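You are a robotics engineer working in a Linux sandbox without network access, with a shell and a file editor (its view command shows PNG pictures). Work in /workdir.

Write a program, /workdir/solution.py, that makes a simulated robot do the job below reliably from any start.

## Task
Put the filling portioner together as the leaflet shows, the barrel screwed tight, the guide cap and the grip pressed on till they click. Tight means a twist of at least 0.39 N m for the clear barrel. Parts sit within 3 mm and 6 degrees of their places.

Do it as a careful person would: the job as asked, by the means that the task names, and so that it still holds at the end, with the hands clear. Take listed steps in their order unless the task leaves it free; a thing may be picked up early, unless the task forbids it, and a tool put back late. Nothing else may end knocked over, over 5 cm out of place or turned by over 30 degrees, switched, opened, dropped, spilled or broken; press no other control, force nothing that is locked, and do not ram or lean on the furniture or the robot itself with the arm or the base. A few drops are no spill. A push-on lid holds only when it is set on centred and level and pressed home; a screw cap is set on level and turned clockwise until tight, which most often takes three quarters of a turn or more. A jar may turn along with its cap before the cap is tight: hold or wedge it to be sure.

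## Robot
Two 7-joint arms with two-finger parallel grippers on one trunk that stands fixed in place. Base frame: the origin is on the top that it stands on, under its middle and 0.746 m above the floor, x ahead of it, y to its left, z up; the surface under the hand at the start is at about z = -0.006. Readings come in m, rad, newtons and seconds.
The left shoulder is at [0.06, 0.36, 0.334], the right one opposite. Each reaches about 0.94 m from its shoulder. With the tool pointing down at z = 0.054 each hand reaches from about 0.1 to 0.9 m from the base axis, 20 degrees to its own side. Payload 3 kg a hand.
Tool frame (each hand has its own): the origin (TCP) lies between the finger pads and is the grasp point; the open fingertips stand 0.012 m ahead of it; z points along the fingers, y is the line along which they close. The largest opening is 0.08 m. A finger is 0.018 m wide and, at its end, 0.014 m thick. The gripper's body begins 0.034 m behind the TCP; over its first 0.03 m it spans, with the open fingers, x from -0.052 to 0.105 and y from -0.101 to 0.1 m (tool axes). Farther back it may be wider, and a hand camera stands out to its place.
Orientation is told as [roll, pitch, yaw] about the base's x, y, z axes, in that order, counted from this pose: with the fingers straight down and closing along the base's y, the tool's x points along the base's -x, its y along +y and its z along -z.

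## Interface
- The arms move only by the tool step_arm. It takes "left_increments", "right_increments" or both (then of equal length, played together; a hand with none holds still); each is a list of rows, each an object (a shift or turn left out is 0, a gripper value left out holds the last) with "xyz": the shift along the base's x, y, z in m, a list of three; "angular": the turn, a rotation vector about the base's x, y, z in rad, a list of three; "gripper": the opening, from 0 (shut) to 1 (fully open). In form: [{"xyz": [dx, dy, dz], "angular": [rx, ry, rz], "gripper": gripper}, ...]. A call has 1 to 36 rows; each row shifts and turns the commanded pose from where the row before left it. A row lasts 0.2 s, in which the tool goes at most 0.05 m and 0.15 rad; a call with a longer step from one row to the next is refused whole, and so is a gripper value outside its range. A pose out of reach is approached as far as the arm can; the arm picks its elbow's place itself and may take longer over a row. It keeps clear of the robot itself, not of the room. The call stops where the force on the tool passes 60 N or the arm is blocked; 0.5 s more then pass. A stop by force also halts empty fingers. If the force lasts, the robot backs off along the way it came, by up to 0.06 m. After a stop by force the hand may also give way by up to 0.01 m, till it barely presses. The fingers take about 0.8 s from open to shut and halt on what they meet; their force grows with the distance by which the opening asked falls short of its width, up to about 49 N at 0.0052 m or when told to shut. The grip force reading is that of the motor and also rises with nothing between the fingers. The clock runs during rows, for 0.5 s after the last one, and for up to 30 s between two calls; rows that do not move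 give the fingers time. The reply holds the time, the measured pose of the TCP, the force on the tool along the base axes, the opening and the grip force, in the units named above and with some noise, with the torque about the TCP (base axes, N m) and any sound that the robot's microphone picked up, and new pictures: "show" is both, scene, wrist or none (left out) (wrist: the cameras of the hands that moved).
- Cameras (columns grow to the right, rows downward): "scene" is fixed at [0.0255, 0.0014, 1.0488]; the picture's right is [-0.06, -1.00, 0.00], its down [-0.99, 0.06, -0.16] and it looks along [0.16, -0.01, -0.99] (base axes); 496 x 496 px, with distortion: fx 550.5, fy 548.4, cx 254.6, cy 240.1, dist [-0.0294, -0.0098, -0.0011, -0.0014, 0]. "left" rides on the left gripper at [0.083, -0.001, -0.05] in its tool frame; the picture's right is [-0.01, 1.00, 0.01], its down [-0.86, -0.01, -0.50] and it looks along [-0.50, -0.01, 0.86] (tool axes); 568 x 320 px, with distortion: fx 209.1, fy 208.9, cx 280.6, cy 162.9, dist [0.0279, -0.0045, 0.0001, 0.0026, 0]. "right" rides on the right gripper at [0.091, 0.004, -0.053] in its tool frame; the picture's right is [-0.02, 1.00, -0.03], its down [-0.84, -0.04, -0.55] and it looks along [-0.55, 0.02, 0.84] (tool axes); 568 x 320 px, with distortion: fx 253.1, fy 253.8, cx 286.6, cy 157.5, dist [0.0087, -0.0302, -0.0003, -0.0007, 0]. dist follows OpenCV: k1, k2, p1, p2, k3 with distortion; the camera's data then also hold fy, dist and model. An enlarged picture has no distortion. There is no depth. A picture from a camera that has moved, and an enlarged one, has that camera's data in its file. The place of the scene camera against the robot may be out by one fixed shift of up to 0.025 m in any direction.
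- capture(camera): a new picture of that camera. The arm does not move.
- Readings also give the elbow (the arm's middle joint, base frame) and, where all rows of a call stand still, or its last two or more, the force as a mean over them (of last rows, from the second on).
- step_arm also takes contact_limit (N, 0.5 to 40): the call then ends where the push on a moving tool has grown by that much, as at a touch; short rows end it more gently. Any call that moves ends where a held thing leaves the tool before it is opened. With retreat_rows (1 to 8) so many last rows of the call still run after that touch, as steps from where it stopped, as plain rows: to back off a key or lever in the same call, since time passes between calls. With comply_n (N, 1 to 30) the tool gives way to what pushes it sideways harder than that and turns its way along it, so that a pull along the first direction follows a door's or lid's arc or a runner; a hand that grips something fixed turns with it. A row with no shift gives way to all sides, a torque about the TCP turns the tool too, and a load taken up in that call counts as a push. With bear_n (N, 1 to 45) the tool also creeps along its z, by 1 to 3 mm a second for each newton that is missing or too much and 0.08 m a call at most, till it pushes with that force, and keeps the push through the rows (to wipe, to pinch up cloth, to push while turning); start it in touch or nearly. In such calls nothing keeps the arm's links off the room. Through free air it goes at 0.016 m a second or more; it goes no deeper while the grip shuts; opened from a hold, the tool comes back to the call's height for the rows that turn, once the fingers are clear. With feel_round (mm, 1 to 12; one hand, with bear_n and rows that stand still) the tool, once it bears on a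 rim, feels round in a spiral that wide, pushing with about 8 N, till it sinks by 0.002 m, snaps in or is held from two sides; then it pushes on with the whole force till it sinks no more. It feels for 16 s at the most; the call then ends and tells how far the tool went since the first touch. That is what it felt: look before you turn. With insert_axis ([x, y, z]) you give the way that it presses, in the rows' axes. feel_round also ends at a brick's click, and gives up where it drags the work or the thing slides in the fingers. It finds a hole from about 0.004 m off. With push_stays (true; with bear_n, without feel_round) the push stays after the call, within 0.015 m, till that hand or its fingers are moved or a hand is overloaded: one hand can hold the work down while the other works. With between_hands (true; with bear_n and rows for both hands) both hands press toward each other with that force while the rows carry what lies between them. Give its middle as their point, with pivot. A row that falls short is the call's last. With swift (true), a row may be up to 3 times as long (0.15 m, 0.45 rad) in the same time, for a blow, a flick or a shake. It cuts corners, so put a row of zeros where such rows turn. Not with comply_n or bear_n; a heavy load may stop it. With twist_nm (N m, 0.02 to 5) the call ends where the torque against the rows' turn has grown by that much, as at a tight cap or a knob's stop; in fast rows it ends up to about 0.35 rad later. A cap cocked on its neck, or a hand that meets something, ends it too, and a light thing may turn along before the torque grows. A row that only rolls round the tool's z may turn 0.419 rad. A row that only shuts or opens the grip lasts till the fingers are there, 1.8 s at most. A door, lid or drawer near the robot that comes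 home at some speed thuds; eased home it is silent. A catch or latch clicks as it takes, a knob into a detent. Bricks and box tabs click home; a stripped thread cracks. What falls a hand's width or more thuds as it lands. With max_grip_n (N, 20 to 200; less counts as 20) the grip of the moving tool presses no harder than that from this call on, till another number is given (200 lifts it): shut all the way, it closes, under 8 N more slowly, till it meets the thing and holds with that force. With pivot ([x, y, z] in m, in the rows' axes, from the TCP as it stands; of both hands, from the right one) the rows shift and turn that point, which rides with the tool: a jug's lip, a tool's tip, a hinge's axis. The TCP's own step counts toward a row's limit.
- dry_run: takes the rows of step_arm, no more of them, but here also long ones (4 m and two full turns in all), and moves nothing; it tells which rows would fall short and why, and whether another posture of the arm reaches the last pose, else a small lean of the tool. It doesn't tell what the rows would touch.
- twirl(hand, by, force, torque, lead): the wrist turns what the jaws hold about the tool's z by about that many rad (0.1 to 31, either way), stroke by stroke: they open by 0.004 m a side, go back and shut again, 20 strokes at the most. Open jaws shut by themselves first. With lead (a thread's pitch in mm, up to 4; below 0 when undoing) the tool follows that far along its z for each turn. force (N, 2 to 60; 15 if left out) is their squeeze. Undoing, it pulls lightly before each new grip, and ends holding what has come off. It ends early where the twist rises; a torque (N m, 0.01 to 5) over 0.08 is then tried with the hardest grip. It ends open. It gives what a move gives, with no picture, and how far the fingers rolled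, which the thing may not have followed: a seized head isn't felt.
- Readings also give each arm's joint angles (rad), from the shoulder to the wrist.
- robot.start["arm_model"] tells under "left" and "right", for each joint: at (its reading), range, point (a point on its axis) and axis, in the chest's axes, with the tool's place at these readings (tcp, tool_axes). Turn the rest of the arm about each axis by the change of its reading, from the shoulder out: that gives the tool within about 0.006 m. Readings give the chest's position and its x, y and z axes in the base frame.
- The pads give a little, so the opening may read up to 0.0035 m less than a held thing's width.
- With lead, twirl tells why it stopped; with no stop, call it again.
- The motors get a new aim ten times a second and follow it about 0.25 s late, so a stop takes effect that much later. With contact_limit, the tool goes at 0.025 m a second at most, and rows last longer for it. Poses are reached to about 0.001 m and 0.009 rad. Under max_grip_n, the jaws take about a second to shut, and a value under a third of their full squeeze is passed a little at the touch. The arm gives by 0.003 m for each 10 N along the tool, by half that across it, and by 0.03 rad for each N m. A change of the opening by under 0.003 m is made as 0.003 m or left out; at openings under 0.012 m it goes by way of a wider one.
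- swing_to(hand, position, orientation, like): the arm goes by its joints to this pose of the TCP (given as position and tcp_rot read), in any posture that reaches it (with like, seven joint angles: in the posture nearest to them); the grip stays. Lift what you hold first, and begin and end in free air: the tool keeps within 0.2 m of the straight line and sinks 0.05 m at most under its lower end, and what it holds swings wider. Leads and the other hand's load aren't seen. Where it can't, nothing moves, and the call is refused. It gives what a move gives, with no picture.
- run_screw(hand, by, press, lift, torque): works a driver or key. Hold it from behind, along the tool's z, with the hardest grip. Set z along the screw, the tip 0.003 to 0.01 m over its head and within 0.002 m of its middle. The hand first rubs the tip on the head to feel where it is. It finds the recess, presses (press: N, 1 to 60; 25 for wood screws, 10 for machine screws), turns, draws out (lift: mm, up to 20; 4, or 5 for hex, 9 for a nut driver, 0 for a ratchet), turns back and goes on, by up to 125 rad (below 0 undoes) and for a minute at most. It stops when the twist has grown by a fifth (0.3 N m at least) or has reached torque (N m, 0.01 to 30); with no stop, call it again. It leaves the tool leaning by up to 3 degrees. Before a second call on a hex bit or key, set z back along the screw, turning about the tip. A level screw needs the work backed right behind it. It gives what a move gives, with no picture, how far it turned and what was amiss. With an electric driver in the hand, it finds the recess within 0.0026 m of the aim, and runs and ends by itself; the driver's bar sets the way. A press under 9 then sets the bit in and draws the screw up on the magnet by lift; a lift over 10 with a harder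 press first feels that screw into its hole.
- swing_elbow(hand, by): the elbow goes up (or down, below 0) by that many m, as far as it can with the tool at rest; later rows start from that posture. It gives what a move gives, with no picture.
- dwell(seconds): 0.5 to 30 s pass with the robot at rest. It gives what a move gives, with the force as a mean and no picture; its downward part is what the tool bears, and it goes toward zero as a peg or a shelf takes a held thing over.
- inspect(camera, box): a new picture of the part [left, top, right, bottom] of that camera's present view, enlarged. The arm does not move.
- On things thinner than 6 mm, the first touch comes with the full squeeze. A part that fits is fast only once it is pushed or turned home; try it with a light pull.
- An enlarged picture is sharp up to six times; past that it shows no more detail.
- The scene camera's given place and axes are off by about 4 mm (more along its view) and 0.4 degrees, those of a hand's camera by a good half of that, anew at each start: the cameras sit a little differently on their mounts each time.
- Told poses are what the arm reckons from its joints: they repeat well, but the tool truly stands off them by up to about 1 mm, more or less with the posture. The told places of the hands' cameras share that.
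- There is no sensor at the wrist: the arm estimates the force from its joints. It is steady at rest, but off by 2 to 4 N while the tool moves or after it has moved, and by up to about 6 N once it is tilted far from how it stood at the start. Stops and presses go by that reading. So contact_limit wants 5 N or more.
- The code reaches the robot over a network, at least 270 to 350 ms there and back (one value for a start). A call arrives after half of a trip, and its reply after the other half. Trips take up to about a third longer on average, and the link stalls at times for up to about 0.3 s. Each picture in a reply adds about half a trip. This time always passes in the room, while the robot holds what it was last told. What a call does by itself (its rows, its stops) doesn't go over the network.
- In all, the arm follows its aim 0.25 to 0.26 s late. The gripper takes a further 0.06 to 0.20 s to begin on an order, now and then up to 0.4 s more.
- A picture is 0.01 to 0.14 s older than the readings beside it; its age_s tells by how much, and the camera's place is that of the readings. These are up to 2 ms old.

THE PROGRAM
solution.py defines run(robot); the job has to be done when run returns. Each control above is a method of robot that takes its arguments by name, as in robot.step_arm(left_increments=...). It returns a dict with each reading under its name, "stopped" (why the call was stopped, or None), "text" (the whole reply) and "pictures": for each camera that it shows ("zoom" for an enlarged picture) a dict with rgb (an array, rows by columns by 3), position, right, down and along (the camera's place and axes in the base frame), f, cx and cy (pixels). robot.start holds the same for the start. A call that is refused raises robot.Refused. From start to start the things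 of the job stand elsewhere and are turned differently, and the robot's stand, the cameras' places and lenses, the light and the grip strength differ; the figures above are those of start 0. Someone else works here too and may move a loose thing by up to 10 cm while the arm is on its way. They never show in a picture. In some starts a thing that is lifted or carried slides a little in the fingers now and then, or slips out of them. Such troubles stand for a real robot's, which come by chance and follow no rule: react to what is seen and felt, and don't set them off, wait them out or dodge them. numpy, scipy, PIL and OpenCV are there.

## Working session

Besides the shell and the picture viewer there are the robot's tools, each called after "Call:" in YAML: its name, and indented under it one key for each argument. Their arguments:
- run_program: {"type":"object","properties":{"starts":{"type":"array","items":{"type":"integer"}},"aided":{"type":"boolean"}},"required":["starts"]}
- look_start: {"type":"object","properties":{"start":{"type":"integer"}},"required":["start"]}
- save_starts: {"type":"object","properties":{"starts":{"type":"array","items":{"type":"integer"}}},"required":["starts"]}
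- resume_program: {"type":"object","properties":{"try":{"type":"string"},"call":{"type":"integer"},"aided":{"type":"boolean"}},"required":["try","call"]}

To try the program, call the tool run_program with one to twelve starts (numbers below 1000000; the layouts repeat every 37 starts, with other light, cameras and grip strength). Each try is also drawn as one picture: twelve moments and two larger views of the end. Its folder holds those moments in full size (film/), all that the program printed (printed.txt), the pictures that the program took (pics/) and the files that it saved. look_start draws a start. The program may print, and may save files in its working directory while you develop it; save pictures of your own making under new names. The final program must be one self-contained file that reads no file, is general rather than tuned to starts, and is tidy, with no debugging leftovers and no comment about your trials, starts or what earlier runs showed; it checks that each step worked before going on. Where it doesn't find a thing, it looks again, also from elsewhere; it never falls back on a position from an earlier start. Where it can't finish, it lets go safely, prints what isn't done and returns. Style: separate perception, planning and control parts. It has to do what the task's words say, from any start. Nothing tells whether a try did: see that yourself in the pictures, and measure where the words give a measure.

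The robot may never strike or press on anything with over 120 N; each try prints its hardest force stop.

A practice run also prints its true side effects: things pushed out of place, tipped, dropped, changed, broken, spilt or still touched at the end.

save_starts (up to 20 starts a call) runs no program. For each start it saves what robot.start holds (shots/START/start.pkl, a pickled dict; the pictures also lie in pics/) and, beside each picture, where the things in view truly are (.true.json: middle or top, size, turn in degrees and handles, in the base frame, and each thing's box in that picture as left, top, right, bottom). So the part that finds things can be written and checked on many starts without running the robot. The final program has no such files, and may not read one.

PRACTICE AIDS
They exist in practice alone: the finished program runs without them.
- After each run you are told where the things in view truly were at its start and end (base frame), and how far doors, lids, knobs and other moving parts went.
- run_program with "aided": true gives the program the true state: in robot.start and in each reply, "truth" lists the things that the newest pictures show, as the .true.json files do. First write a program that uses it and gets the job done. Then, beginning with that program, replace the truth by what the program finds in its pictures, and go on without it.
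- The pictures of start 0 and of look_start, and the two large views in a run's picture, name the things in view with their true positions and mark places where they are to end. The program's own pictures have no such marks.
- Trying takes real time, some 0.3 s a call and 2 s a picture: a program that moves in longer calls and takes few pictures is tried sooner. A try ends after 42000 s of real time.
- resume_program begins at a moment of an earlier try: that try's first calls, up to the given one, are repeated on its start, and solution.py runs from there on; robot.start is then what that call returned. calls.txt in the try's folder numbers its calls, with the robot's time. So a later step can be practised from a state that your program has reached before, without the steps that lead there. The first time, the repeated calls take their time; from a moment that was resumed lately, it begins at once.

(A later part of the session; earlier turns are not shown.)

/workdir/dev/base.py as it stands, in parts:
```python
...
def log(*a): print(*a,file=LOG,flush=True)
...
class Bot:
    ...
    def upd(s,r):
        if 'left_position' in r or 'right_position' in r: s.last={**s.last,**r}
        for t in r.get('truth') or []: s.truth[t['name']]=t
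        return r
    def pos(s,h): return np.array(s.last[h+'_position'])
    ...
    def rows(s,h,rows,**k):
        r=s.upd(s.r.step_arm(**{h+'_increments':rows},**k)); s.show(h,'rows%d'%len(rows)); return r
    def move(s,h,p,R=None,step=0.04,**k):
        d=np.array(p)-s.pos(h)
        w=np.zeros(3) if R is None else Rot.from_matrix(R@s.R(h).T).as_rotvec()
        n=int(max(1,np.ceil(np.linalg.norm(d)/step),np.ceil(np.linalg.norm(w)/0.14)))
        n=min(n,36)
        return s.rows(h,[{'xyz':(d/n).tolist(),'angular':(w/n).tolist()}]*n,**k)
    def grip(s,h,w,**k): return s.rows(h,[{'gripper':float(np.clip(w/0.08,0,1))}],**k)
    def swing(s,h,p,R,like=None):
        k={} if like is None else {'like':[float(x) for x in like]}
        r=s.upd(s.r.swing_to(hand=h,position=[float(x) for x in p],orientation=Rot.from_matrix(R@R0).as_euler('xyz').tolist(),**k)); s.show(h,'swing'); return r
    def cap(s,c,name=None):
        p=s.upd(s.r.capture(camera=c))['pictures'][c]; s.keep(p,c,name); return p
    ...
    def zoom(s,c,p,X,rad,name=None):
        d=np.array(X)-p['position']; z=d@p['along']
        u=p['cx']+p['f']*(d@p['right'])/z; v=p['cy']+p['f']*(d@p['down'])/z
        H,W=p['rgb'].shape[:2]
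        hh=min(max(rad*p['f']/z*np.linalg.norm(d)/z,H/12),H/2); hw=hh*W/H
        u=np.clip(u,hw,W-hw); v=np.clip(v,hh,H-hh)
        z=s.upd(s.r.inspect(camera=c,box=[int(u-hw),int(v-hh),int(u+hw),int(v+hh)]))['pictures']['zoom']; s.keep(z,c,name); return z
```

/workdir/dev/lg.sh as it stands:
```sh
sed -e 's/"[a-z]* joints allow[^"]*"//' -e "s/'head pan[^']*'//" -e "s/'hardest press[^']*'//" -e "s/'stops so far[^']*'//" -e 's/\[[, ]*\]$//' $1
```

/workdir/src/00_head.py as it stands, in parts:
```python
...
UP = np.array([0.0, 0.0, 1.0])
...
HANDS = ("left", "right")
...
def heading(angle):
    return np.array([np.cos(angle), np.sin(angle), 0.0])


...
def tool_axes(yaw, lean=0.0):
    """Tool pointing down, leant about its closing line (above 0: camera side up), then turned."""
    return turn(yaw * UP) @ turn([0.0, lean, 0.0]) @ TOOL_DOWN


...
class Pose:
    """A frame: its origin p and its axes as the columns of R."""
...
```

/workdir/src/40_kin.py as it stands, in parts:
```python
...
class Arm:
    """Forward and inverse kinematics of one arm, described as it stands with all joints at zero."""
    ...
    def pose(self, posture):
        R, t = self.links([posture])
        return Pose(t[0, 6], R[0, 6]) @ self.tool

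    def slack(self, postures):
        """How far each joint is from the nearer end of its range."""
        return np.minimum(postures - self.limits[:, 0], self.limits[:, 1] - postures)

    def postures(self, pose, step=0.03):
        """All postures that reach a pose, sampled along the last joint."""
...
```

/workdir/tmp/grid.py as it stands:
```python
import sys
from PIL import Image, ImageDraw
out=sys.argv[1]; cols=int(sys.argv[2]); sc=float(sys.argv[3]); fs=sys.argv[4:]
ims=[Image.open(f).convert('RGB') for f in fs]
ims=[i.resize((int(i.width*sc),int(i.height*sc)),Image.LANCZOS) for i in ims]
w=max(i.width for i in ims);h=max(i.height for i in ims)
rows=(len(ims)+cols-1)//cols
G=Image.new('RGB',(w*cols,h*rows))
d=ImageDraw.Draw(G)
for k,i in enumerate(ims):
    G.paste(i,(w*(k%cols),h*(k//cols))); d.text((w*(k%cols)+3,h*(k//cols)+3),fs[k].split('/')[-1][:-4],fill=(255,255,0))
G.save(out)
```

View /workdir/start0/pics/000_scene.png

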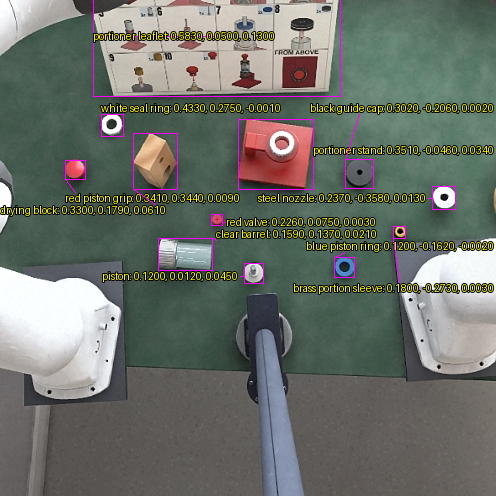

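```bash
cd /workdir && ls runs data data/close14 | head -150; ls tmp; cat data/scales.json; python3 - <<'E'
import json
for s in (0,14,1):
    import glob
    fs=glob.glob(f'shots/{s}/**/*.true.json',recursive=True); print(fs)
    T={}
    for f in fs:
        j=json.load(open(f))
        for t in (j if isinstance(j,list) else j.get('things',[])): T[t['name']]=t
    for n,t in T.items(): print(s,n,t.get('centre'),t.get('size'),t.get('yaw'))
E
```

```text
data:
close14
scales.json

data/close14:
barrelc_a.pkl
barrelc_a.png
barrelc_az.pkl
barrelc_az.png
barrelc_b.pkl
barrelc_b.png
barrelc_bz.pkl
barrelc_bz.png
barrelc_held.pkl
barrelc_held.png
barrelc_heldz.pkl
barrelc_heldz.png
barrelc_pre.pkl
barrelc_pre.png
barrelc_prez.pkl
barrelc_prez.png
barrelc_side0.pkl
barrelc_side0.png
barrelc_side0z.pkl
barrelc_side0z.png
barrelc_side1.pkl
barrelc_side1.png
barrelc_side1z.pkl
barrelc_side1z.png
capb_a.pkl
capb_a.png
capb_az.pkl
capb_az.png
capb_b.pkl
capb_b.png
capb_bz.pkl
capb_bz.png
capb_held.pkl
capb_held.png
capb_heldz.pkl
capb_heldz.png
capb_pre.pkl
capb_pre.png
capb_prez.pkl
capb_prez.png
capb_side0.pkl
capb_side0.png
capb_side0z.pkl
capb_side0z.png
capb_side1.pkl
capb_side1.png
capb_side1z.pkl
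capb_side1z.png
gripr_a.pkl
gripr_a.png
gripr_az.pkl
gripr_az.png
gripr_b.pkl
gripr_b.png
gripr_bz.pkl
gripr_bz.png
gripr_held.pkl
gripr_held.png
gripr_heldz.pkl
gripr_heldz.png
gripr_pre.pkl
gripr_pre.png
gripr_prez.pkl
gripr_prez.png
gripr_side0.pkl
gripr_side0.png
gripr_side0z.pkl
gripr_side0z.png
gripr_side1.pkl
gripr_side1.png
gripr_side1z.pkl
gripr_side1z.png
nozzles_a.pkl
nozzles_a.png
nozzles_az.pkl
nozzles_az.png
nozzles_b.pkl
nozzles_b.png
nozzles_bz.pkl
nozzles_bz.png
nozzles_held.pkl
nozzles_held.png
nozzles_heldz.pkl
nozzles_heldz.png
nozzles_pre.pkl
nozzles_pre.png
nozzles_prez.pkl
nozzles_prez.png
nozzles_side0.pkl
nozzles_side0.png
nozzles_side0z.pkl
nozzles_side0z.png
nozzles_side1.pkl
nozzles_side1.png
nozzles_side1z.pkl
nozzles_side1z.png
pistonp_a.pkl
pistonp_a.png
pistonp_az.pkl
pistonp_az.png
pistonp_b.pkl
pistonp_b.png
pistonp_bz.pkl
pistonp_bz.png
pistonp_held.pkl
pistonp_held.png
pistonp_heldz.pkl
pistonp_heldz.png
pistonp_pre.pkl
pistonp_pre.png
pistonp_prez.pkl
pistonp_prez.png
pistonp_side0.pkl
pistonp_side0.png
pistonp_side0z.pkl
pistonp_side0z.png
pistonp_side1.pkl
pistonp_side1.png
pistonp_side1z.pkl
pistonp_side1z.png
ringb_held.pkl
ringb_held.png
ringb_heldz.pkl
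ringb_heldz.png
ringb_pre.pkl
ringb_pre.png
ringb_prez.pkl
ringb_prez.png
ringb_side0.pkl
ringb_side0.png
ringb_side0z.pkl
ringb_side0z.png
ringb_side1.pkl
ringb_side1.png
ringb_side1z.pkl
ringb_side1z.png
ringw_a.pkl
ringw_a.png
ringw_az.pkl
ringw_az.png
ringw_b.pkl
ringw_b.png
ringw_bz.pkl
ringw_bz.png
sleeveb_a.pkl
a.png
b.png
grid.py
m0.png
m1.png
m2.png
m3.png
mont.py
{"0": 0.9477839139054092, "1": 0.9632692307692308, "2": 1.0610755861616659, "3": 1.0690008190008191, "4": 0.9864117068371865, "5": 1.0212320574162679, "6": 0.9632692307692308, "7": 1.0715851905104241, "8": 1.0690008190008191, "9": 0.937246963562753, "10": 0.9854906542056074, "11": 0.9414928292046936, "12": 0.9769541206457095, "13": 1.0121794871794871, "14": 1.0011261261261262, "15": 1.0029118404118404, "16": 0.9663371675053918, "17": 1.0324265687583445, "18": 0.9864117068371865, "19": 0.9712301587301587, "20": 1.0600181598062954, "21": 0.9726495726495726, "22": 1.0145093457943926, "23": 1.0542857142857143, "24": 0.9663371675053918, "25": 1.0524866488651536, "26": 1.0645512820512821, "27": 0.9726495726495726, "28": 0.9331766917293234, "29": 1.0600181598062954, "30": 1.0457142857142858, "31": 0.9814560439560439, "32": 1.019483805668016, "33": 0.9878205128205129, "34": 1.075635593220339, "35": 1.0212320574162679, "36": 0.9436538461538462}['shots/0/pics/000_scene.true.json', 'shots/0/pics/000_right.true.json', 'shots/0/pics/000_left.true.json']
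0 portioner stand [0.351, -0.046, 0.034] [0.123, 0.133, 0.08] -12.0
0 steel nozzle [0.237, -0.358, 0.013] [0.043, 0.043, 0.037] -72.0
0 red valve [0.226, 0.075, 0.003] [0.02, 0.02, 0.017] 90.0
0 white seal ring [0.433, 0.275, -0.001] [0.042, 0.042, 0.009] -25.0
0 piston [0.12, 0.012, 0.045] [0.038, 0.038, 0.101] -110.0
0 blue piston ring [0.12, -0.162, -0.002] [0.038, 0.038, 0.009] -35.0
0 brass portion sleeve [0.18, -0.273, 0.003] [0.021, 0.021, 0.017] 68.0
0 clear barrel [0.159, 0.137, 0.021] [0.056, 0.056, 0.095] -98.0
0 black guide cap [0.302, -0.206, 0.002] [0.054, 0.054, 0.015] -129.0
0 red piston grip [0.341, 0.344, 0.009] [0.036, 0.036, 0.03] -40.0
0 portioner leaflet [0.583, 0.05, 0.13] [0.431, 0.198, 0.272] -92.0
0 drying block [0.33, 0.179, 0.061] [0.133, 0.061, 0.032] 59.0
['shots/14/pics/000_scene.true.json', 'shots/14/pics/000_right.true.json', 'shots/14/pics/000_left.true.json']
14 portioner stand [0.311, 0.036, 0.041] [0.13, 0.14, 0.084] -111.0
14 steel nozzle [0.296, -0.223, 0.018] [0.046, 0.046, 0.039] 166.0
14 white seal ring [0.181, 0.171, 0.004] [0.044, 0.044, 0.01] -129.0
14 piston [0.469, 0.071, 0.053] [0.04, 0.04, 0.107] -23.0
14 blue piston ring [0.123, 0.107, 0.004] [0.04, 0.04, 0.009] -54.0
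14 brass portion sleeve [0.463, 0.173, 0.008] [0.022, 0.022, 0.018] -50.0
14 clear barrel [0.376, 0.456, 0.027] [0.059, 0.059, 0.1] 168.0
14 black guide cap [0.422, -0.219, 0.007] [0.057, 0.057, 0.016] 34.0
14 red piston grip [0.413, 0.27, 0.015] [0.038, 0.038, 0.032] 105.0
14 portioner leaflet [0.594, 0.082, 0.123] [0.391, 0.18, 0.247] -90.0
14 small bamboo basket [0.365, -0.421, 0.024] [0.161, 0.161, 0.051] -90.0
['shots/1/pics/000_scene.true.json', 'shots/1/pics/000_right.true.json', 'shots/1/pics/000_left.true.json']
1 portioner stand [0.294, 0.098, 0.04] [0.125, 0.135, 0.081] -83.0
1 steel nozzle [0.362, -0.207, 0.018] [0.044, 0.044, 0.038] -153.0
1 red valve [0.383, -0.149, 0.008] [0.02, 0.02, 0.017] -4.0
1 white seal ring [0.263, 0.494, 0.004] [0.043, 0.043, 0.009] -118.0
1 piston [0.441, 0.112, 0.051] [0.038, 0.038, 0.103] 45.0
1 blue piston ring [0.198, -0.038, 0.004] [0.038, 0.038, 0.009] -23.0
1 brass portion sleeve [0.318, -0.066, 0.008] [0.021, 0.021, 0.017] -134.0
1 clear barrel [0.406, 0.244, 0.026] [0.057, 0.057, 0.096] -32.0
1 black guide cap [0.464, -0.207, 0.007] [0.055, 0.055, 0.015] -24.0
1 red piston grip [0.283, 0.428, 0.015] [0.037, 0.037, 0.031] 138.0
1 portioner leaflet [0.592, 0.097, 0.127] [0.403, 0.185, 0.255] -85.0
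1 small bamboo basket [0.499, -0.581, 0.025] [0.156, 0.156, 0.052] -94.0
```

```bash
cd /workdir && ls runs; ls runs/001* runs/002* 2>/dev/null | head -60; find . -name '*leaf*' | head
```

```text
003_start7
004_start7
005_start14
006_start34
007_start0
007_start1
007_start10
007_start11
007_start2
007_start3
007_start4
007_start5
007_start6
007_start7
007_start8
007_start9
008_start14
009_start14
./runs/004_start7/leaf_12.png
./runs/004_start7/leaf_01.png
./runs/004_start7/leaf_21.png
./runs/004_start7/leaf_all.png
./runs/004_start7/leaf_02.png
./runs/004_start7/leaf_10.png
./runs/004_start7/leaf_11.png
./runs/004_start7/leaf_20.png
./runs/004_start7/leaf_22.png
./runs/004_start7/leaf_00.png
```

```bash
cd /workdir && python3 tmp/grid.py tmp/a.png 3 0.9 runs/004_start7/leaf_[012][012].png; python3 tmp/grid.py tmp/b.png 3 0.9 data/close14/{barrelc_az,barrelc_bz,barrelc_side0z,nozzles_side0z,nozzles_heldz,pistonp_heldz,capb_heldz,gripr_heldz}.png data/close14/stand*az.png
```

```text
(no output)
```

View /workdir/tmp/a.png

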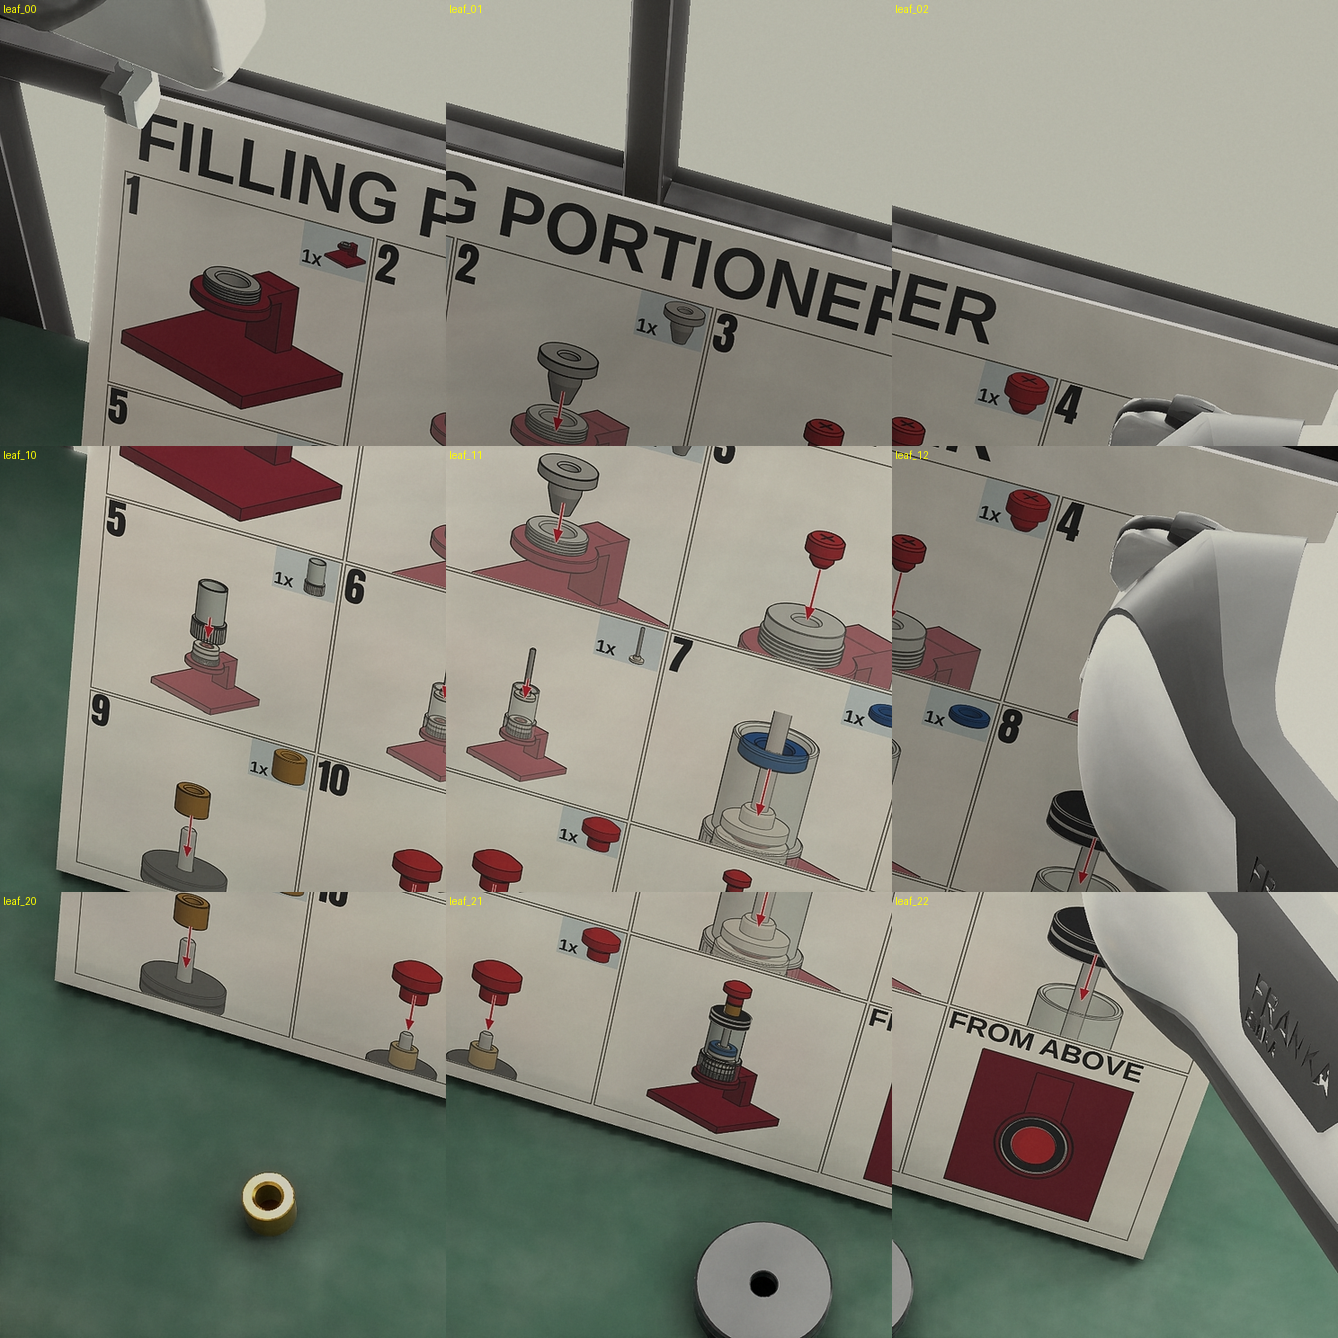

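View /workdir/tmp/b.png

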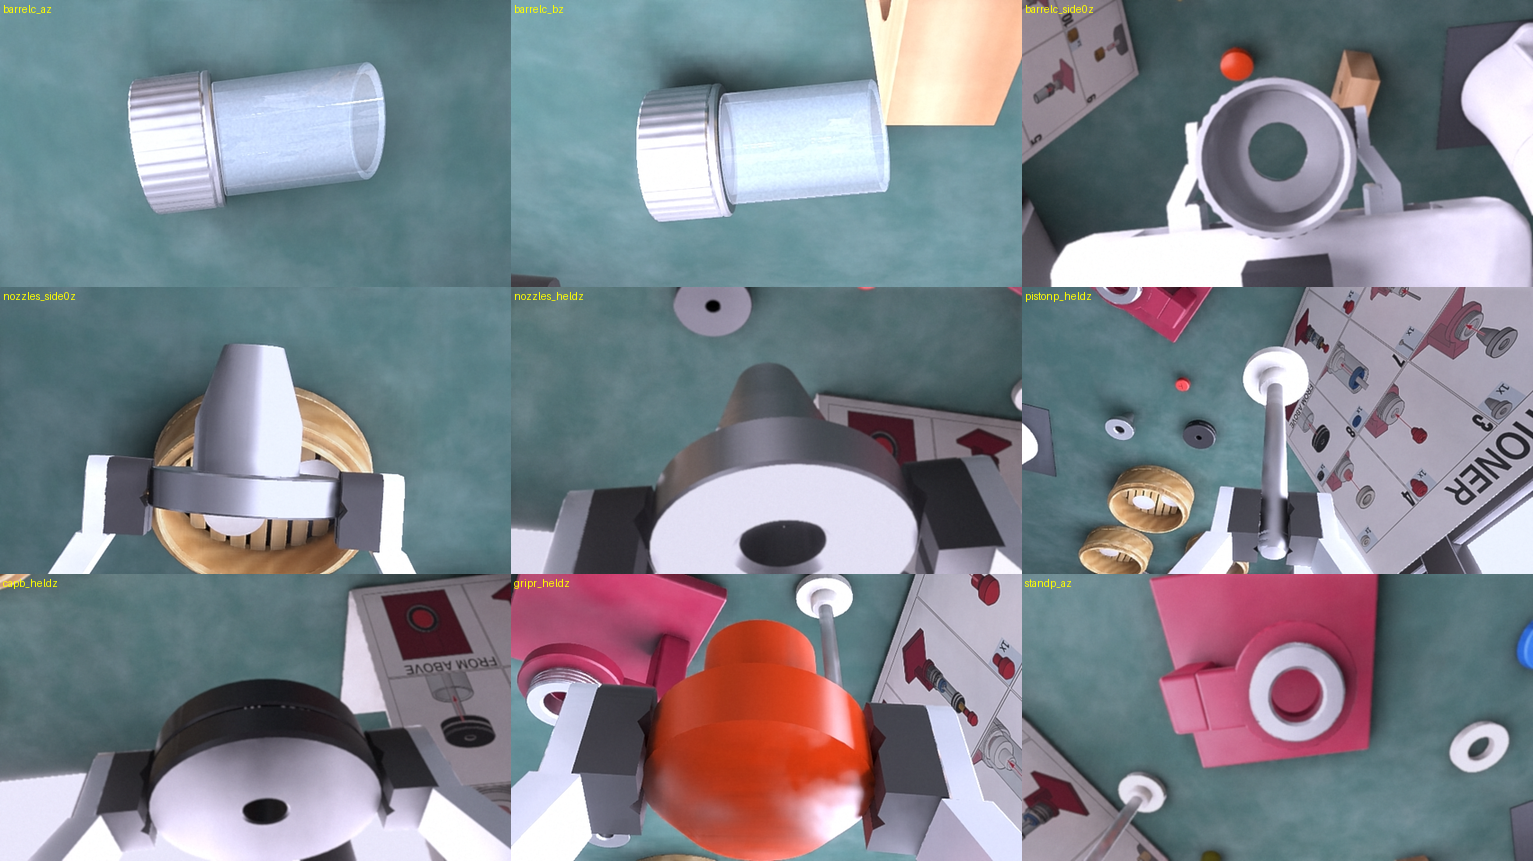

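```bash
cd /workdir && cat > dev/e4.py <<'E'
def run(robot):
    b=Bot(robot); d=robot.start
    if 'arm_model' in d: pickle.dump({k:d[k] for k in ('chest position','chest axes','arm_model')},open('model.pkl','wb'))
    log(list(d.keys()))
    chest=Pose(np.array(d['chest position']),np.array(d['chest axes']).T)
    A={h:Arm(d['arm_model'][h],chest) for h in HANDS}
    def best(h,P):
        Q=A[h].postures(P,0.01); c=10*np.sum(np.maximum(0,0.35-A[h].slack(Q))**2,1)+0.5*abs(Q[:,2])+0.3*abs(Q[:,4])+0.1*abs(Q[:,0])
        return Q[c.argmin()]
    def go(h,P):
        q=best(h,P) if isinstance(P,Pose) else P
        P=A[h].pose(q); b.swing(h,P.p,P.R,q)
    def tr(*ns):
        for n in ns: log('   TRUTH',n,{k:v for k,v in b.truth[n].items() if k not in('name','box')})
    up={h+'_increments':[{'xyz':[-0.01,0,(0.43-b.pos(h)[2])/5]}]*5 for h in HANDS}
    b.upd(robot.step_arm(**up))
    park=np.array([0,-0.5,0,2.1,0,1.54,0])
    for h in HANDS: go(h,park)
    b.cap('scene')
    z0=-0.001
    def neck():
        t=b.truth['portioner stand']; a=np.radians(t['yaw']); return np.array(t['centre'][:2])-0.01*np.array([-np.sin(a),np.cos(a)])
    def pick(h,n,yaw,zg,w=0,force=20):
        t=b.truth[n]; c=np.array(t['centre']); log('== PICK',n)
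        go(h,Pose(np.r_[c[:2],0.3],tool_axes(yaw)))
        b.grip(h,min(0.08,t['size'][0]+0.015) if n!='piston' else 0.03)
        b.move(h,np.r_[c[:2],z0+zg+0.04],tool_axes(yaw),step=0.03);b.move(h,np.r_[c[:2],z0+zg],tool_axes(yaw),step=0.005,contact_limit=10)
        b.grip(h,w,max_grip_n=force)
        b.move(h,np.r_[c[:2],0.36],step=0.03)
    def place(h,n,zg,seat,lead,at=None):
        yaw=0.9 if h=='right' else -0.9; log('== PLACE',n)
        c=neck() if at is None else np.array(b.truth[at]['centre'][:2])
        go(h,Pose(np.r_[c,0.36],tool_axes(yaw)))
        b.move(h,np.r_[c,z0+seat+zg+lead],tool_axes(yaw),step=0.03)
        b.cap(h,n.split()[-1]+n[0]+'_over'); tr(n)
        e=c-np.array(b.truth[n]['centre'][:2])
        if np.abs(e).max()>0.0007: b.rows(h,[{'xyz':[*e,0.005]},{},{'xyz':[0,0,-0.005]}])
        k=int((lead+0.004)/0.003)
        b.rows(h,[{'xyz':[0,0,-0.003]}]*k,contact_limit=8)
        b.cap(h,n.split()[-1]+n[0]+'_down'); tr(n)
    def leave(h,n):
        b.grip(h,min(0.08,b.last[h+'_finger_gap']+0.012))
        b.move(h,np.r_[b.pos(h)[:2],0.3],step=0.03)
        p=b.cap(h); b.zoom(h,p,b.truth[n]['centre'],0.045,n.split()[-1]+n[0]+'_left'); tr(n,'portioner stand')
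    h='right'
    for n,yaw,zg,seat,lead in [('steel nozzle',0.3,0.044,0.054,0.036),('red valve',-0.7,0.023,0.084,0.015),('white seal ring',0.9,0.0135,0.093,0.015)]:
        if n[0]=='w':
            go('left',park+[0.5,0,0,0,0,0,0]) if 0 else None
            go(h,park); h='left'; yaw=-1.0
        pick(h,n,yaw,zg); place(h,n,zg,seat,lead); leave(h,n)
    n='clear barrel'; t=b.truth[n]; a=np.radians(t['yaw']); c=np.array(t['centre'])-0.005*heading(a)
    R=tool_axes(a+np.pi,-0.6)
    go(h,Pose(c-R[:,2]*0.1+UP*0.1,R)); b.grip(h,0.08)
    b.move(h,c-R[:,2]*0.06,R); b.move(h,c,R,step=0.005,contact_limit=10)
    b.cap(h,'barrel_pre'); b.grip(h,0,max_grip_n=200); b.move(h,c+UP*0.2); b.cap(h,'barrel_held'); tr(n)
    R=tool_axes(-1.2,-0.6+np.radians(94)); spot=np.array([0.33,0.2,0.2])
    go(h,Pose(spot,R)); b.cap(h,'barrel_up'); tr(n)
    b.move(h,np.r_[spot[:2],0.07],R); b.move(h,np.r_[spot[:2],0.035],R,step=0.003,contact_limit=8); b.cap(h,'barrel_set'); tr(n)
    b.grip(h,0.08); b.move(h,b.pos(h)-R[:,2]*0.08); b.move(h,b.pos(h)+UP*0.15); b.cap(h,'barrel_stands'); tr(n)
    pick(h,n,-0.9,0.09,force=200); place(h,n,0.09,0.0725,0.036)
E
cat src/00_head.py src/40_kin.py dev/base.py dev/e4.py > solution.py
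python3 - <<'E'
exec(open('/workdir/dev/lib.py').read())
d=pickle.load(open('shots/14/start.pkl','rb'))
chest=Pose(np.array(d['chest position']),np.array(d['chest axes']).T)
A={h:Arm(d['arm_model'][h],chest) for h in HANDS}
def best(h,P):
    Q=A[h].postures(P,0.01); c=10*np.sum(np.maximum(0,0.35-A[h].slack(Q))**2,1)+0.5*abs(Q[:,2])+0.3*abs(Q[:,4])+0.1*abs(Q[:,0])
    return (Q[c.argmin()],c.min()) if len(Q) else None
print(best('left',Pose(np.array([0.181,0.171,0.3]),tool_axes(-1))))
print(best('left',Pose(np.array([0.181,0.171,0.01]),tool_axes(-1))))
print(best('right',Pose(np.array([0.181,0.171,0.01]),tool_axes(1))))
print(best('left',Pose(np.array([0.376,0.456,0.027]),tool_axes(-0.2,-0.6))))
print(best('left',Pose(np.array([0.376,0.456,0.027]),tool_axes(-0.2,-0.3))))
print(best('left',Pose(np.array([0.376,0.456,0.027]),tool_axes(-0.2,0))))
print(best('left',Pose(np.array([0.33,0.2,0.05]),tool_axes(-1.2,1.04))))
print(best('left',Pose(np.array([0.33,0.2,0.05]),tool_axes(-0.5,1.04))))
print(tool_axes(0,0.5))
print(json.load(open('runs/007_start7/truth.json')))
E
ls runs/009_start14 | head -20
```

```text
(array([ 1.002, -1.151, -0.001,  3.013, -0.001,  1.28 ,  0.002]), np.float64(1.162528492012044))
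(array([ 1.302,  0.359,  0.003,  2.782,  2.273, -0.001, -1.968]), np.float64(0.9037820531591773))
(array([ 1.351,  0.598, -0.004,  2.19 ,  0.006,  0.354,  0.342]), np.float64(0.13883985588286682))
(array([-0.332,  0.255, -0.003,  2.771,  2.501,  0.504, -3.018]), np.float64(0.8557571065367783))
(array([-0.169,  0.307,  0.003,  2.65 ,  2.311,  0.143, -2.668]), np.float64(0.7115990386271533))
(array([-0.293,  0.26 , -0.   ,  2.885,  0.004, -0.003, -0.498]), np.float64(0.42272336167772295))
(array([ 0.759,  0.508, -0.003,  2.321, -0.391,  1.326, -0.138]), np.float64(0.1946587889202941))
(array([0.513, 0.548, 0.009, 2.233, 0.016, 1.401, 0.012]), np.float64(0.06074910810372078))
[[-0.878  0.    -0.479]
 [ 0.     1.     0.   ]
 [ 0.479  0.    -0.878]]
{'portioner stand': {'name': 'portioner stand', 'centre': [0.218, 0.143, 0.045], 'size': [0.139, 0.15, 0.09], 'yaw': 9.0, 'tilt': 0, 'foot_top_z': [0.0, 0.09]}, 'steel nozzle': {'name': 'steel nozzle', 'centre': [0.318, 0.328, 0.02], 'size': [0.049, 0.049, 0.042], 'yaw': 180.0, 'tilt': 0, 'foot_top_z': [0.0, 0.041]}, 'red valve': {'name': 'red valve', 'centre': [0.328, -0.03, 0.009], 'size': [0.023, 0.023, 0.019], 'yaw': -22.0, 'tilt': 0, 'foot_top_z': [0.0, 0.019]}, 'white seal ring': {'name': 'white seal ring', 'centre': [0.164, 0.508, 0.005], 'size': [0.048, 0.048, 0.01], 'yaw': -22.0, 'tilt': 0, 'foot_top_z': [0.0, 0.01]}, 'piston': {'name': 'piston', 'centre': [0.264, -0.306, 0.057], 'size': [0.042, 0.042, 0.115], 'yaw': -128.0, 'tilt': 0, 'foot_top_z': [0.0, 0.114]}, 'blue piston ring': {'name': 'blue piston ring', 'centre': [0.261, -0.07, 0.004], 'size': [0.043, 0.043, 0.01], 'yaw': 106.0, 'tilt': 0, 'foot_top_z': [-0.001, 0.009]}, 'brass portion sleeve': {'name': 'brass portion sleeve', 'centre': [0.39, 0.198, 0.009], 'size':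 [0.024, 0.024, 0.019], 'yaw': 168.0, 'tilt': 0, 'foot_top_z': [0.0, 0.019]}, 'clear barrel': {'name': 'clear barrel', 'centre': [0.371, 0.416, 0.03], 'size': [0.063, 0.063, 0.107], 'yaw': -27.0, 'tilt': 94, 'foot_top_z': [-0.006, 0.065]}, 'black guide cap': {'name': 'black guide cap', 'centre': [0.434, 0.013, 0.008], 'size': [0.061, 0.061, 0.017], 'yaw': 77.0, 'tilt': 0, 'foot_top_z': [0.0, 0.017]}, 'red piston grip': {'name': 'red piston grip', 'centre': [0.072, 0.071, 0.017], 'size': [0.041, 0.041, 0.034], 'yaw': -113.0, 'tilt': 0, 'foot_top_z': [0.0, 0.034]}, 'portioner leaflet': {'name': 'portioner leaflet', 'centre': [0.58, 0.134, 0.142], 'size': [0.45, 0.206, 0.284], 'yaw': -82.0, 'tilt': 0, 'foot_top_z': [0.0, 0.284]}, 'drying block': {'name': 'drying block', 'centre': [0.221, 0.315, 0.018], 'size': [0.15, 0.069, 0.036], 'yaw': -83.0, 'tilt': 0, 'foot_top_z': [0.0, 0.036]}, 'small bamboo basket': {'name': 'small bamboo basket', 'centre': [0.355, -0.44, 0.025], 'size': [0.145, 0.145, 0.05], 'yaw': -59.0, 'tilt': 0, 'foot_top_z': [0.0, 0.05]}}
barrelc_held.pkl
barrelc_held.png
barrelc_heldz.pkl
barrelc_heldz.png
barrelc_pre.pkl
barrelc_pre.png
barrelc_prez.pkl
barrelc_prez.png
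barrelc_side0.pkl
barrelc_side0.png
barrelc_side0z.pkl
barrelc_side0z.png
barrelc_side1.pkl
barrelc_side1.png
barrelc_side1z.pkl
barrelc_side1z.png
calls.txt
film
film.png
gripr_held.pkl
```

```bash
cd /workdir && python3 - <<'E'
s=open('dev/e4.py').read()
s=s.replace("np.array(t['centre'])-0.005*heading(a)","np.array(t['centre'])+0.02*heading(a)")
s=s.replace("tool_axes(a+np.pi,-0.6)","tool_axes(a+np.pi,-0.35); c=c-R[:,2]*0.004 if 0 else c+UP*0.002").replace("-0.6+np.radians(94)","-0.35+np.radians(94)").replace("tool_axes(-1.2,","tool_axes(-0.9,")
s=s.replace("spot=np.array([0.33,0.2,0.2])","spot=np.array([0.27,0.22,0.25])").replace("0.07],R)","0.09],R)").replace("0.035],R","0.06],R")
s=s.replace("R=tool_axes(-0.9,-0.35","R=tool_axes(-0.1,-0.35")
s=s.replace("""            go('left',park+[0.5,0,0,0,0,0,0]) if 0 else None\n""","")
open('dev/e4.py','w').write(s)
E
cat src/00_head.py src/40_kin.py dev/base.py dev/e4.py > solution.py
```

```text
(no output)
```

Call:
run_program:
  starts: [14]
  aided: true

```text
start 14: the program crashed; ended at 88 s after 45 calls; force stops 0; side effects: none; picture: runs/010_start14/film.png
truly, at the start (base frame, m): portioner stand middle [0.311, 0.036, 0.041], turned -111.0 degrees; steel nozzle middle [0.296, -0.223, 0.018], turned 166.0 degrees; white seal ring middle [0.181, 0.171, 0.004], turned -129.0 degrees; piston middle [0.469, 0.071, 0.053], turned -23.0 degrees; blue piston ring middle [0.123, 0.107, 0.004], turned -54.0 degrees; brass portion sleeve middle [0.463, 0.173, 0.008], turned -50.0 degrees; clear barrel middle [0.376, 0.456, 0.027], turned 168.0 degrees; black guide cap middle [0.422, -0.219, 0.007], turned 34.0 degrees; red piston grip middle [0.413, 0.27, 0.015], turned 105.0 degrees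; portioner leaflet middle [0.594, 0.082, 0.123], turned -90.0 degrees; small bamboo basket middle [0.365, -0.421, 0.024], turned -90.0 degrees
truly, at the end (base frame, m): portioner stand middle [0.311, 0.036, 0.041], turned -111.0 degrees; steel nozzle middle [0.302, 0.04, 0.073], turned -160.0 degrees; red valve middle [0.302, 0.04, 0.092], turned -68.0 degrees; white seal ring middle [0.181, 0.171, 0.004], turned -129.0 degrees; piston middle [0.469, 0.071, 0.053], turned -23.0 degrees; blue piston ring middle [0.123, 0.107, 0.004], turned -54.0 degrees; brass portion sleeve middle [0.463, 0.173, 0.008], turned -50.0 degrees; clear barrel middle [0.376, 0.456, 0.027], turned 168.0 degrees; black guide cap middle [0.422, -0.219, 0.007], turned 34.0 degrees; red piston grip middle [0.413, 0.27, 0.015], turned 105.0 degrees; portioner leaflet middle [0.594, 0.082, 0.123], turned -90.0 degrees; drying block middle [0.285, 0.349, 0.031], turned -106.0 degrees
Traceback (most recent call last):
  File "solution.py", line 283, in run
    pick(h,n,yaw,zg); place(h,n,zg,seat,lead); leave(h,n)
                      ~~~~~^^^^^^^^^^^^^^^^^^
  File "solution.py", line 271, in place
    if np.abs(e).max()>0.0007: b.rows(h,[{'xyz':[*e,0.005]},{},{'xyz':[0,0,-0.005]}])
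                               ~~~~~~^^^^^^^^^^^^^^^^^^^^^^^^^^^^^^^^^^^^^^^^^^^^^^^^
  File "solution.py", line 208, in rows
    r=s.upd(s.r.step_arm(**{h+'_increments':rows},**k)); s.show(h,'rows%d'%len(rows)); return r
            ~~~~~~~~~~~~^^^^^^^^^^^^^^^^^^^^^^^^^^^^^^
Refused: row 1 steps farther than a row can; nothing moved
```

```bash
cd /workdir && sh dev/lg.sh runs/010_start14/log.txt | cut -c1-260
```

```text
['stopped', 'text', 't', 'left_position', 'left_tcp_rot', 'left_ft_force', 'left_torque', 'left_finger_gap', 'left_gripper_force', 'left_joint angles', 'left_elbow', 'right_position', 'right_tcp_rot', 'right_ft_force', 'right_torque', 'right_finger_gap', 'righ
swing t 3.4 [0.4553 0.3603 0.5151] [-0.002, 0.0, 0.002] F [0.5, -1.4, 1.1] T [0.24, 0.34, -0.13] gap 0.08 0.2 q [0.024, -0.501, -0.019, 2.1, -0.007, 1.541, 0.009] None 
swing t 5.8 [ 0.4562 -0.3588  0.5155] [0.0, 0.002, 0.0] F [0.5, -1.0, -0.2] T [0.27, 0.04, 0.04] gap 0.08 0.0 q [0.003, -0.496, 0.0, 2.096, 0.0, 1.543, 0.002] None 
== PICK steel nozzle
swing t 9.4 [ 0.2957 -0.2226  0.2997] [0.0, 0.002, 0.299] F [1.4, -1.7, -0.5] T [0.18, 0.0, 0.09] gap 0.08 0.0 q [0.508, -0.908, 0.019, 2.911, 0.016, 1.138, 0.215] None 
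rows1 t 10.6 [ 0.2958 -0.2225  0.2997] [0.0, 0.002, 0.299] F [1.4, -1.7, -0.5] T [0.19, 0.0, 0.1] gap 0.061 0.0 q [0.508, -0.908, 0.019, 2.911, 0.016, 1.138, 0.215] None 
rows8 t 13.5 [ 0.296  -0.2241  0.0837] [-0.002, 0.002, 0.299] F [0.3, -1.3, 0.7] T [0.2, -0.1, 0.02] gap 0.061 0.0 q [-0.628, -0.524, 1.564, 2.988, 1.302, 0.545, -0.625] None 
rows9 t 16.1 [ 0.296  -0.2233  0.043 ] [-0.002, 0.0, 0.299] F [-0.7, 1.0, -0.1] T [-0.03, -0.19, 0.12] gap 0.061 0.1 q [-1.007, -0.536, 1.983, 2.904, 1.56, 0.485, -0.824] None 
rows1 t 18.4 [ 0.2958 -0.2233  0.043 ] [0.0, 0.0, 0.305] F [-0.7, 0.5, 0.5] T [0.01, -0.19, 0.11] gap 0.0451 20.1 q [-1.007, -0.536, 1.983, 2.904, 1.56, 0.485, -0.833] None 
rows11 t 21.5 [ 0.2956 -0.223   0.3604] [0.002, -0.002, 0.305] F [-0.7, -0.4, -1.3] T [0.14, -0.13, -0.07] gap 0.0451 20.4 q [-0.316, -1.196, 0.627, 2.731, 0.579, 1.532, -0.386] None 
== PLACE steel nozzle
swing t 24.6 [0.3015 0.0404 0.3604] [0.0, -0.005, 0.901] F [-0.6, -2.0, -1.7] T [0.28, -0.17, 0.15] gap 0.0451 20.8 q [0.976, -0.265, 0.049, 2.288, 0.012, 1.115, 0.117] None 
rows8 t 27.1 [0.3018 0.0387 0.133 ] [-0.001, 0.002, 0.899] F [0.2, -0.9, -2.9] T [0.2, -0.16, 0.07] gap 0.0451 20.8 q [0.942, 0.127, 0.082, 2.513, -0.023, 0.504, 0.143] None 
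   TRUTH steel nozzle {'centre': [0.302, 0.039, 0.108], 'size': [0.046, 0.046, 0.039], 'yaw': -160.0, 'tilt': 0, 'foot_top_z': [0.089, 0.128]}
rows13 t 31.6 [0.3021 0.0392 0.0971] [-0.001, 0.002, 0.899] F [-0.5, 0.6, 1.0] T [0.01, -0.2, 0.05] gap 0.0451 20.1 q [0.942, 0.225, 0.077, 2.508, -0.045, 0.412, 0.161] stopped in row 13 (right hand): the force on the tool changed by as much as was asked; the 
   TRUTH steel nozzle {'centre': [0.302, 0.04, 0.073], 'size': [0.046, 0.046, 0.039], 'yaw': -160.0, 'tilt': 0, 'foot_top_z': [0.053, 0.092]}
rows1 t 33.5 [0.302  0.0391 0.097 ] [-0.001, 0.002, 0.899] F [-0.4, 0.8, 0.6] T [0.0, -0.22, 0.05] gap 0.0573 0.0 q [0.942, 0.227, 0.077, 2.508, -0.045, 0.412, 0.161] None 
rows7 t 35.8 [0.3016 0.0384 0.3   ] [0.0, 0.002, 0.899] F [0.6, -0.5, 0.6] T [0.25, -0.11, 0.0] gap 0.0573 0.0 q [0.911, -0.206, 0.112, 2.388, 0.026, 0.96, 0.106] None 
   TRUTH steel nozzle {'centre': [0.302, 0.04, 0.073], 'size': [0.046, 0.046, 0.039], 'yaw': -160.0, 'tilt': 0, 'foot_top_z': [0.053, 0.092]}
   TRUTH portioner stand {'centre': [0.311, 0.036, 0.041], 'size': [0.13, 0.14, 0.084], 'yaw': -111.0, 'tilt': 0, 'foot_top_z': [-0.001, 0.083]}
== PICK red valve
swing t 39.6 [ 0.3773 -0.1168  0.3003] [0.0, 0.002, -0.698] F [-0.2, -0.7, -0.7] T [0.27, -0.04, 0.11] gap 0.0573 0.1 q [0.623, -0.415, 0.03, 2.587, 0.017, 0.97, 1.339] None 
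rows1 t 41.9 [ 0.3775 -0.117   0.3   ] [0.0, 0.002, -0.697] F [-0.3, -0.7, -0.8] T [0.27, -0.03, 0.11] gap 0.0362 0.0 q [0.623, -0.414, 0.03, 2.587, 0.016, 0.97, 1.337] None 
rows8 t 44.4 [ 0.3767 -0.1172  0.0615] [0.002, -0.004, -0.705] F [0.5, -0.4, 0.9] T [0.08, -0.02, 0.07] gap 0.0362 0.1 q [0.606, 0.213, 0.038, 2.712, -0.051, 0.215, 1.398] None 
rows8 t 46.8 [ 0.3766 -0.1174  0.022 ] [0.0, -0.002, -0.694] F [0.9, 0.2, 0.0] T [0.14, -0.04, 0.09] gap 0.0362 0.1 q [0.623, 0.354, 0.017, 2.677, -0.068, 0.11, 1.401] None 
rows1 t 49.1 [ 0.3765 -0.1174  0.0221] [0.0, -0.002, -0.694] F [1.0, 0.2, 0.2] T [0.12, -0.03, 0.1] gap 0.0194 19.8 q [0.623, 0.354, 0.017, 2.677, -0.068, 0.11, 1.401] None 
rows12 t 52.4 [ 0.3758 -0.1173  0.3615] [-0.003, 0.003, -0.695] F [-0.1, -0.4, -1.7] T [0.04, -0.09, 0.07] gap 0.0194 19.8 q [0.595, -0.48, 0.052, 2.477, 0.03, 1.148, 1.325] None 
== PLACE red valve
swing t 55.0 [0.3018 0.0393 0.3597] [0.002, 0.0, 0.897] F [0.6, -0.3, -1.2] T [0.23, 0.01, 0.08] gap 0.0194 19.6 q [0.932, -0.265, 0.087, 2.286, 0.028, 1.117, 0.106] None 
rows8 t 57.5 [0.3023 0.0398 0.1221] [0.002, -0.002, 0.897] F [-0.4, -0.9, -1.9] T [0.22, -0.2, 0.06] gap 0.0194 19.0 q [0.902, 0.159, 0.119, 2.512, -0.038, 0.471, 0.155] None 
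   TRUTH red valve {'centre': [0.302, 0.04, 0.108], 'size': [0.021, 0.021, 0.018], 'yaw': -68.0, 'tilt': 1, 'foot_top_z': [0.098, 0.117]}
rows6 t 60.4 [0.3022 0.0397 0.1065] [0.002, 0.0, 0.897] F [-0.2, 1.6, 1.6] T [-0.07, 0.0, 0.17] gap 0.0194 19.7 q [0.981, 0.199, 0.042, 2.51, -0.017, 0.431, 0.14] stopped in row 6 (right hand): the force on the tool changed by as much as was asked; the command
   TRUTH red valve {'centre': [0.302, 0.04, 0.092], 'size': [0.021, 0.021, 0.018], 'yaw': -68.0, 'tilt': 0, 'foot_top_z': [0.083, 0.101]}
rows1 t 62.2 [0.3022 0.0397 0.1064] [0.002, 0.0, 0.897] F [-0.1, 1.7, 1.3] T [-0.05, 0.01, 0.19] gap 0.0314 0.0 q [0.981, 0.199, 0.042, 2.51, -0.017, 0.431, 0.14] None 
rows7 t 64.6 [0.3016 0.0392 0.3008] [0.001, -0.002, 0.899] F [0.3, 1.2, -0.2] T [-0.07, -0.08, 0.03] gap 0.0314 0.0 q [0.953, -0.206, 0.07, 2.386, 0.019, 0.96, 0.113] None 
   TRUTH red valve {'centre': [0.302, 0.04, 0.092], 'size': [0.021, 0.021, 0.018], 'yaw': -68.0, 'tilt': 0, 'foot_top_z': [0.083, 0.101]}
   TRUTH portioner stand {'centre': [0.311, 0.036, 0.041], 'size': [0.13, 0.14, 0.084], 'yaw': -111.0, 'tilt': 0, 'foot_top_z': [-0.001, 0.083]}
swing t 68.3 [ 0.4556 -0.3601  0.5155] [0.0, -0.002, -0.002] F [1.3, 1.7, -0.9] T [-0.18, 0.18, 0.02] gap 0.0314 0.0 q [0.002, -0.499, -0.002, 2.1, 0.0, 1.541, 0.002] None 
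== PICK white seal ring
swing t 71.0 [0.1807 0.171  0.2997] [0.002, 0.0, -1.001] F [1.5, -0.7, 1.2] T [0.16, 0.4, -0.01] gap 0.08 0.1 q [0.988, -1.152, 0.017, 3.012, 0.016, 1.281, -0.009] None 
rows1 t 72.4 [0.1808 0.171  0.2997] [0.0, 0.002, -0.999] F [1.6, -0.4, 1.5] T [0.13, 0.4, -0.01] gap 0.059 0.1 q [0.986, -1.15, 0.016, 3.012, 0.016, 1.281, -0.01] None 
rows9 t 74.4 [0.1818 0.17   0.2371] [0.0, 0.0, -1.001] F [0.8, 0.5, 0.1] T [0.0, 0.29, 0.07] gap 0.059 0.0 q [0.038, -1.719, 1.045, 3.037, 1.061, 1.772, -0.869] None ['left hand out of reach, approached as far as the arm can: row 3 (row 3: joint 2, 4 at its en
rows36 t 75.7 [0.1834 0.1681 0.2318] [0.002, 0.009, -0.998] F [0.7, -0.5, 1.2] T [0.06, 0.2, 0.02] gap 0.059 0.1 q [0.024, -1.723, 1.079, 3.032, 1.087, 1.778, -0.878] None ['left hand out of reach, approached as far as the arm can: row 2 (row 2: joint 2, 4 at 
rows1 t 80.0 [0.1832 0.1681 0.2314] [0.002, 0.009, -0.998] F [0.2, -0.5, 0.2] T [-0.02, 0.14, -0.1] gap 0.0 8.3 q [0.026, -1.723, 1.08, 3.033, 1.089, 1.777, -0.874] None 
rows5 t 81.8 [0.1815 0.1713 0.3604] [0.002, 0.007, -0.998] F [-0.8, -0.5, -0.6] T [0.14, 0.06, -0.19] gap 0.0 8.0 q [0.019, -1.473, 0.623, 2.793, 0.625, 1.761, -0.775] None 
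== PLACE white seal ring
swing t 84.6 [0.3016 0.0392 0.3602] [0.002, -0.002, -0.899] F [-0.2, -0.5, 1.6] T [-0.04, 0.08, -0.04] gap 0.0 7.6 q [0.895, -0.473, 0.028, 2.475, 0.012, 1.136, 0.016] None 
rows8 t 87.0 [0.3015 0.0389 0.12  ] [0.002, 0.002, -0.899] F [-0.8, 0.2, 0.5] T [-0.01, 0.15, -0.13] gap 0.0 7.7 q [0.86, 0.017, 0.065, 2.723, -0.007, 0.405, 0.031] None 
   TRUTH white seal ring {'centre': [0.181, 0.171, 0.004], 'size': [0.044, 0.044, 0.01], 'yaw': -129.0, 'tilt': 0, 'foot_top_z': [-0.001, 0.008]}
```

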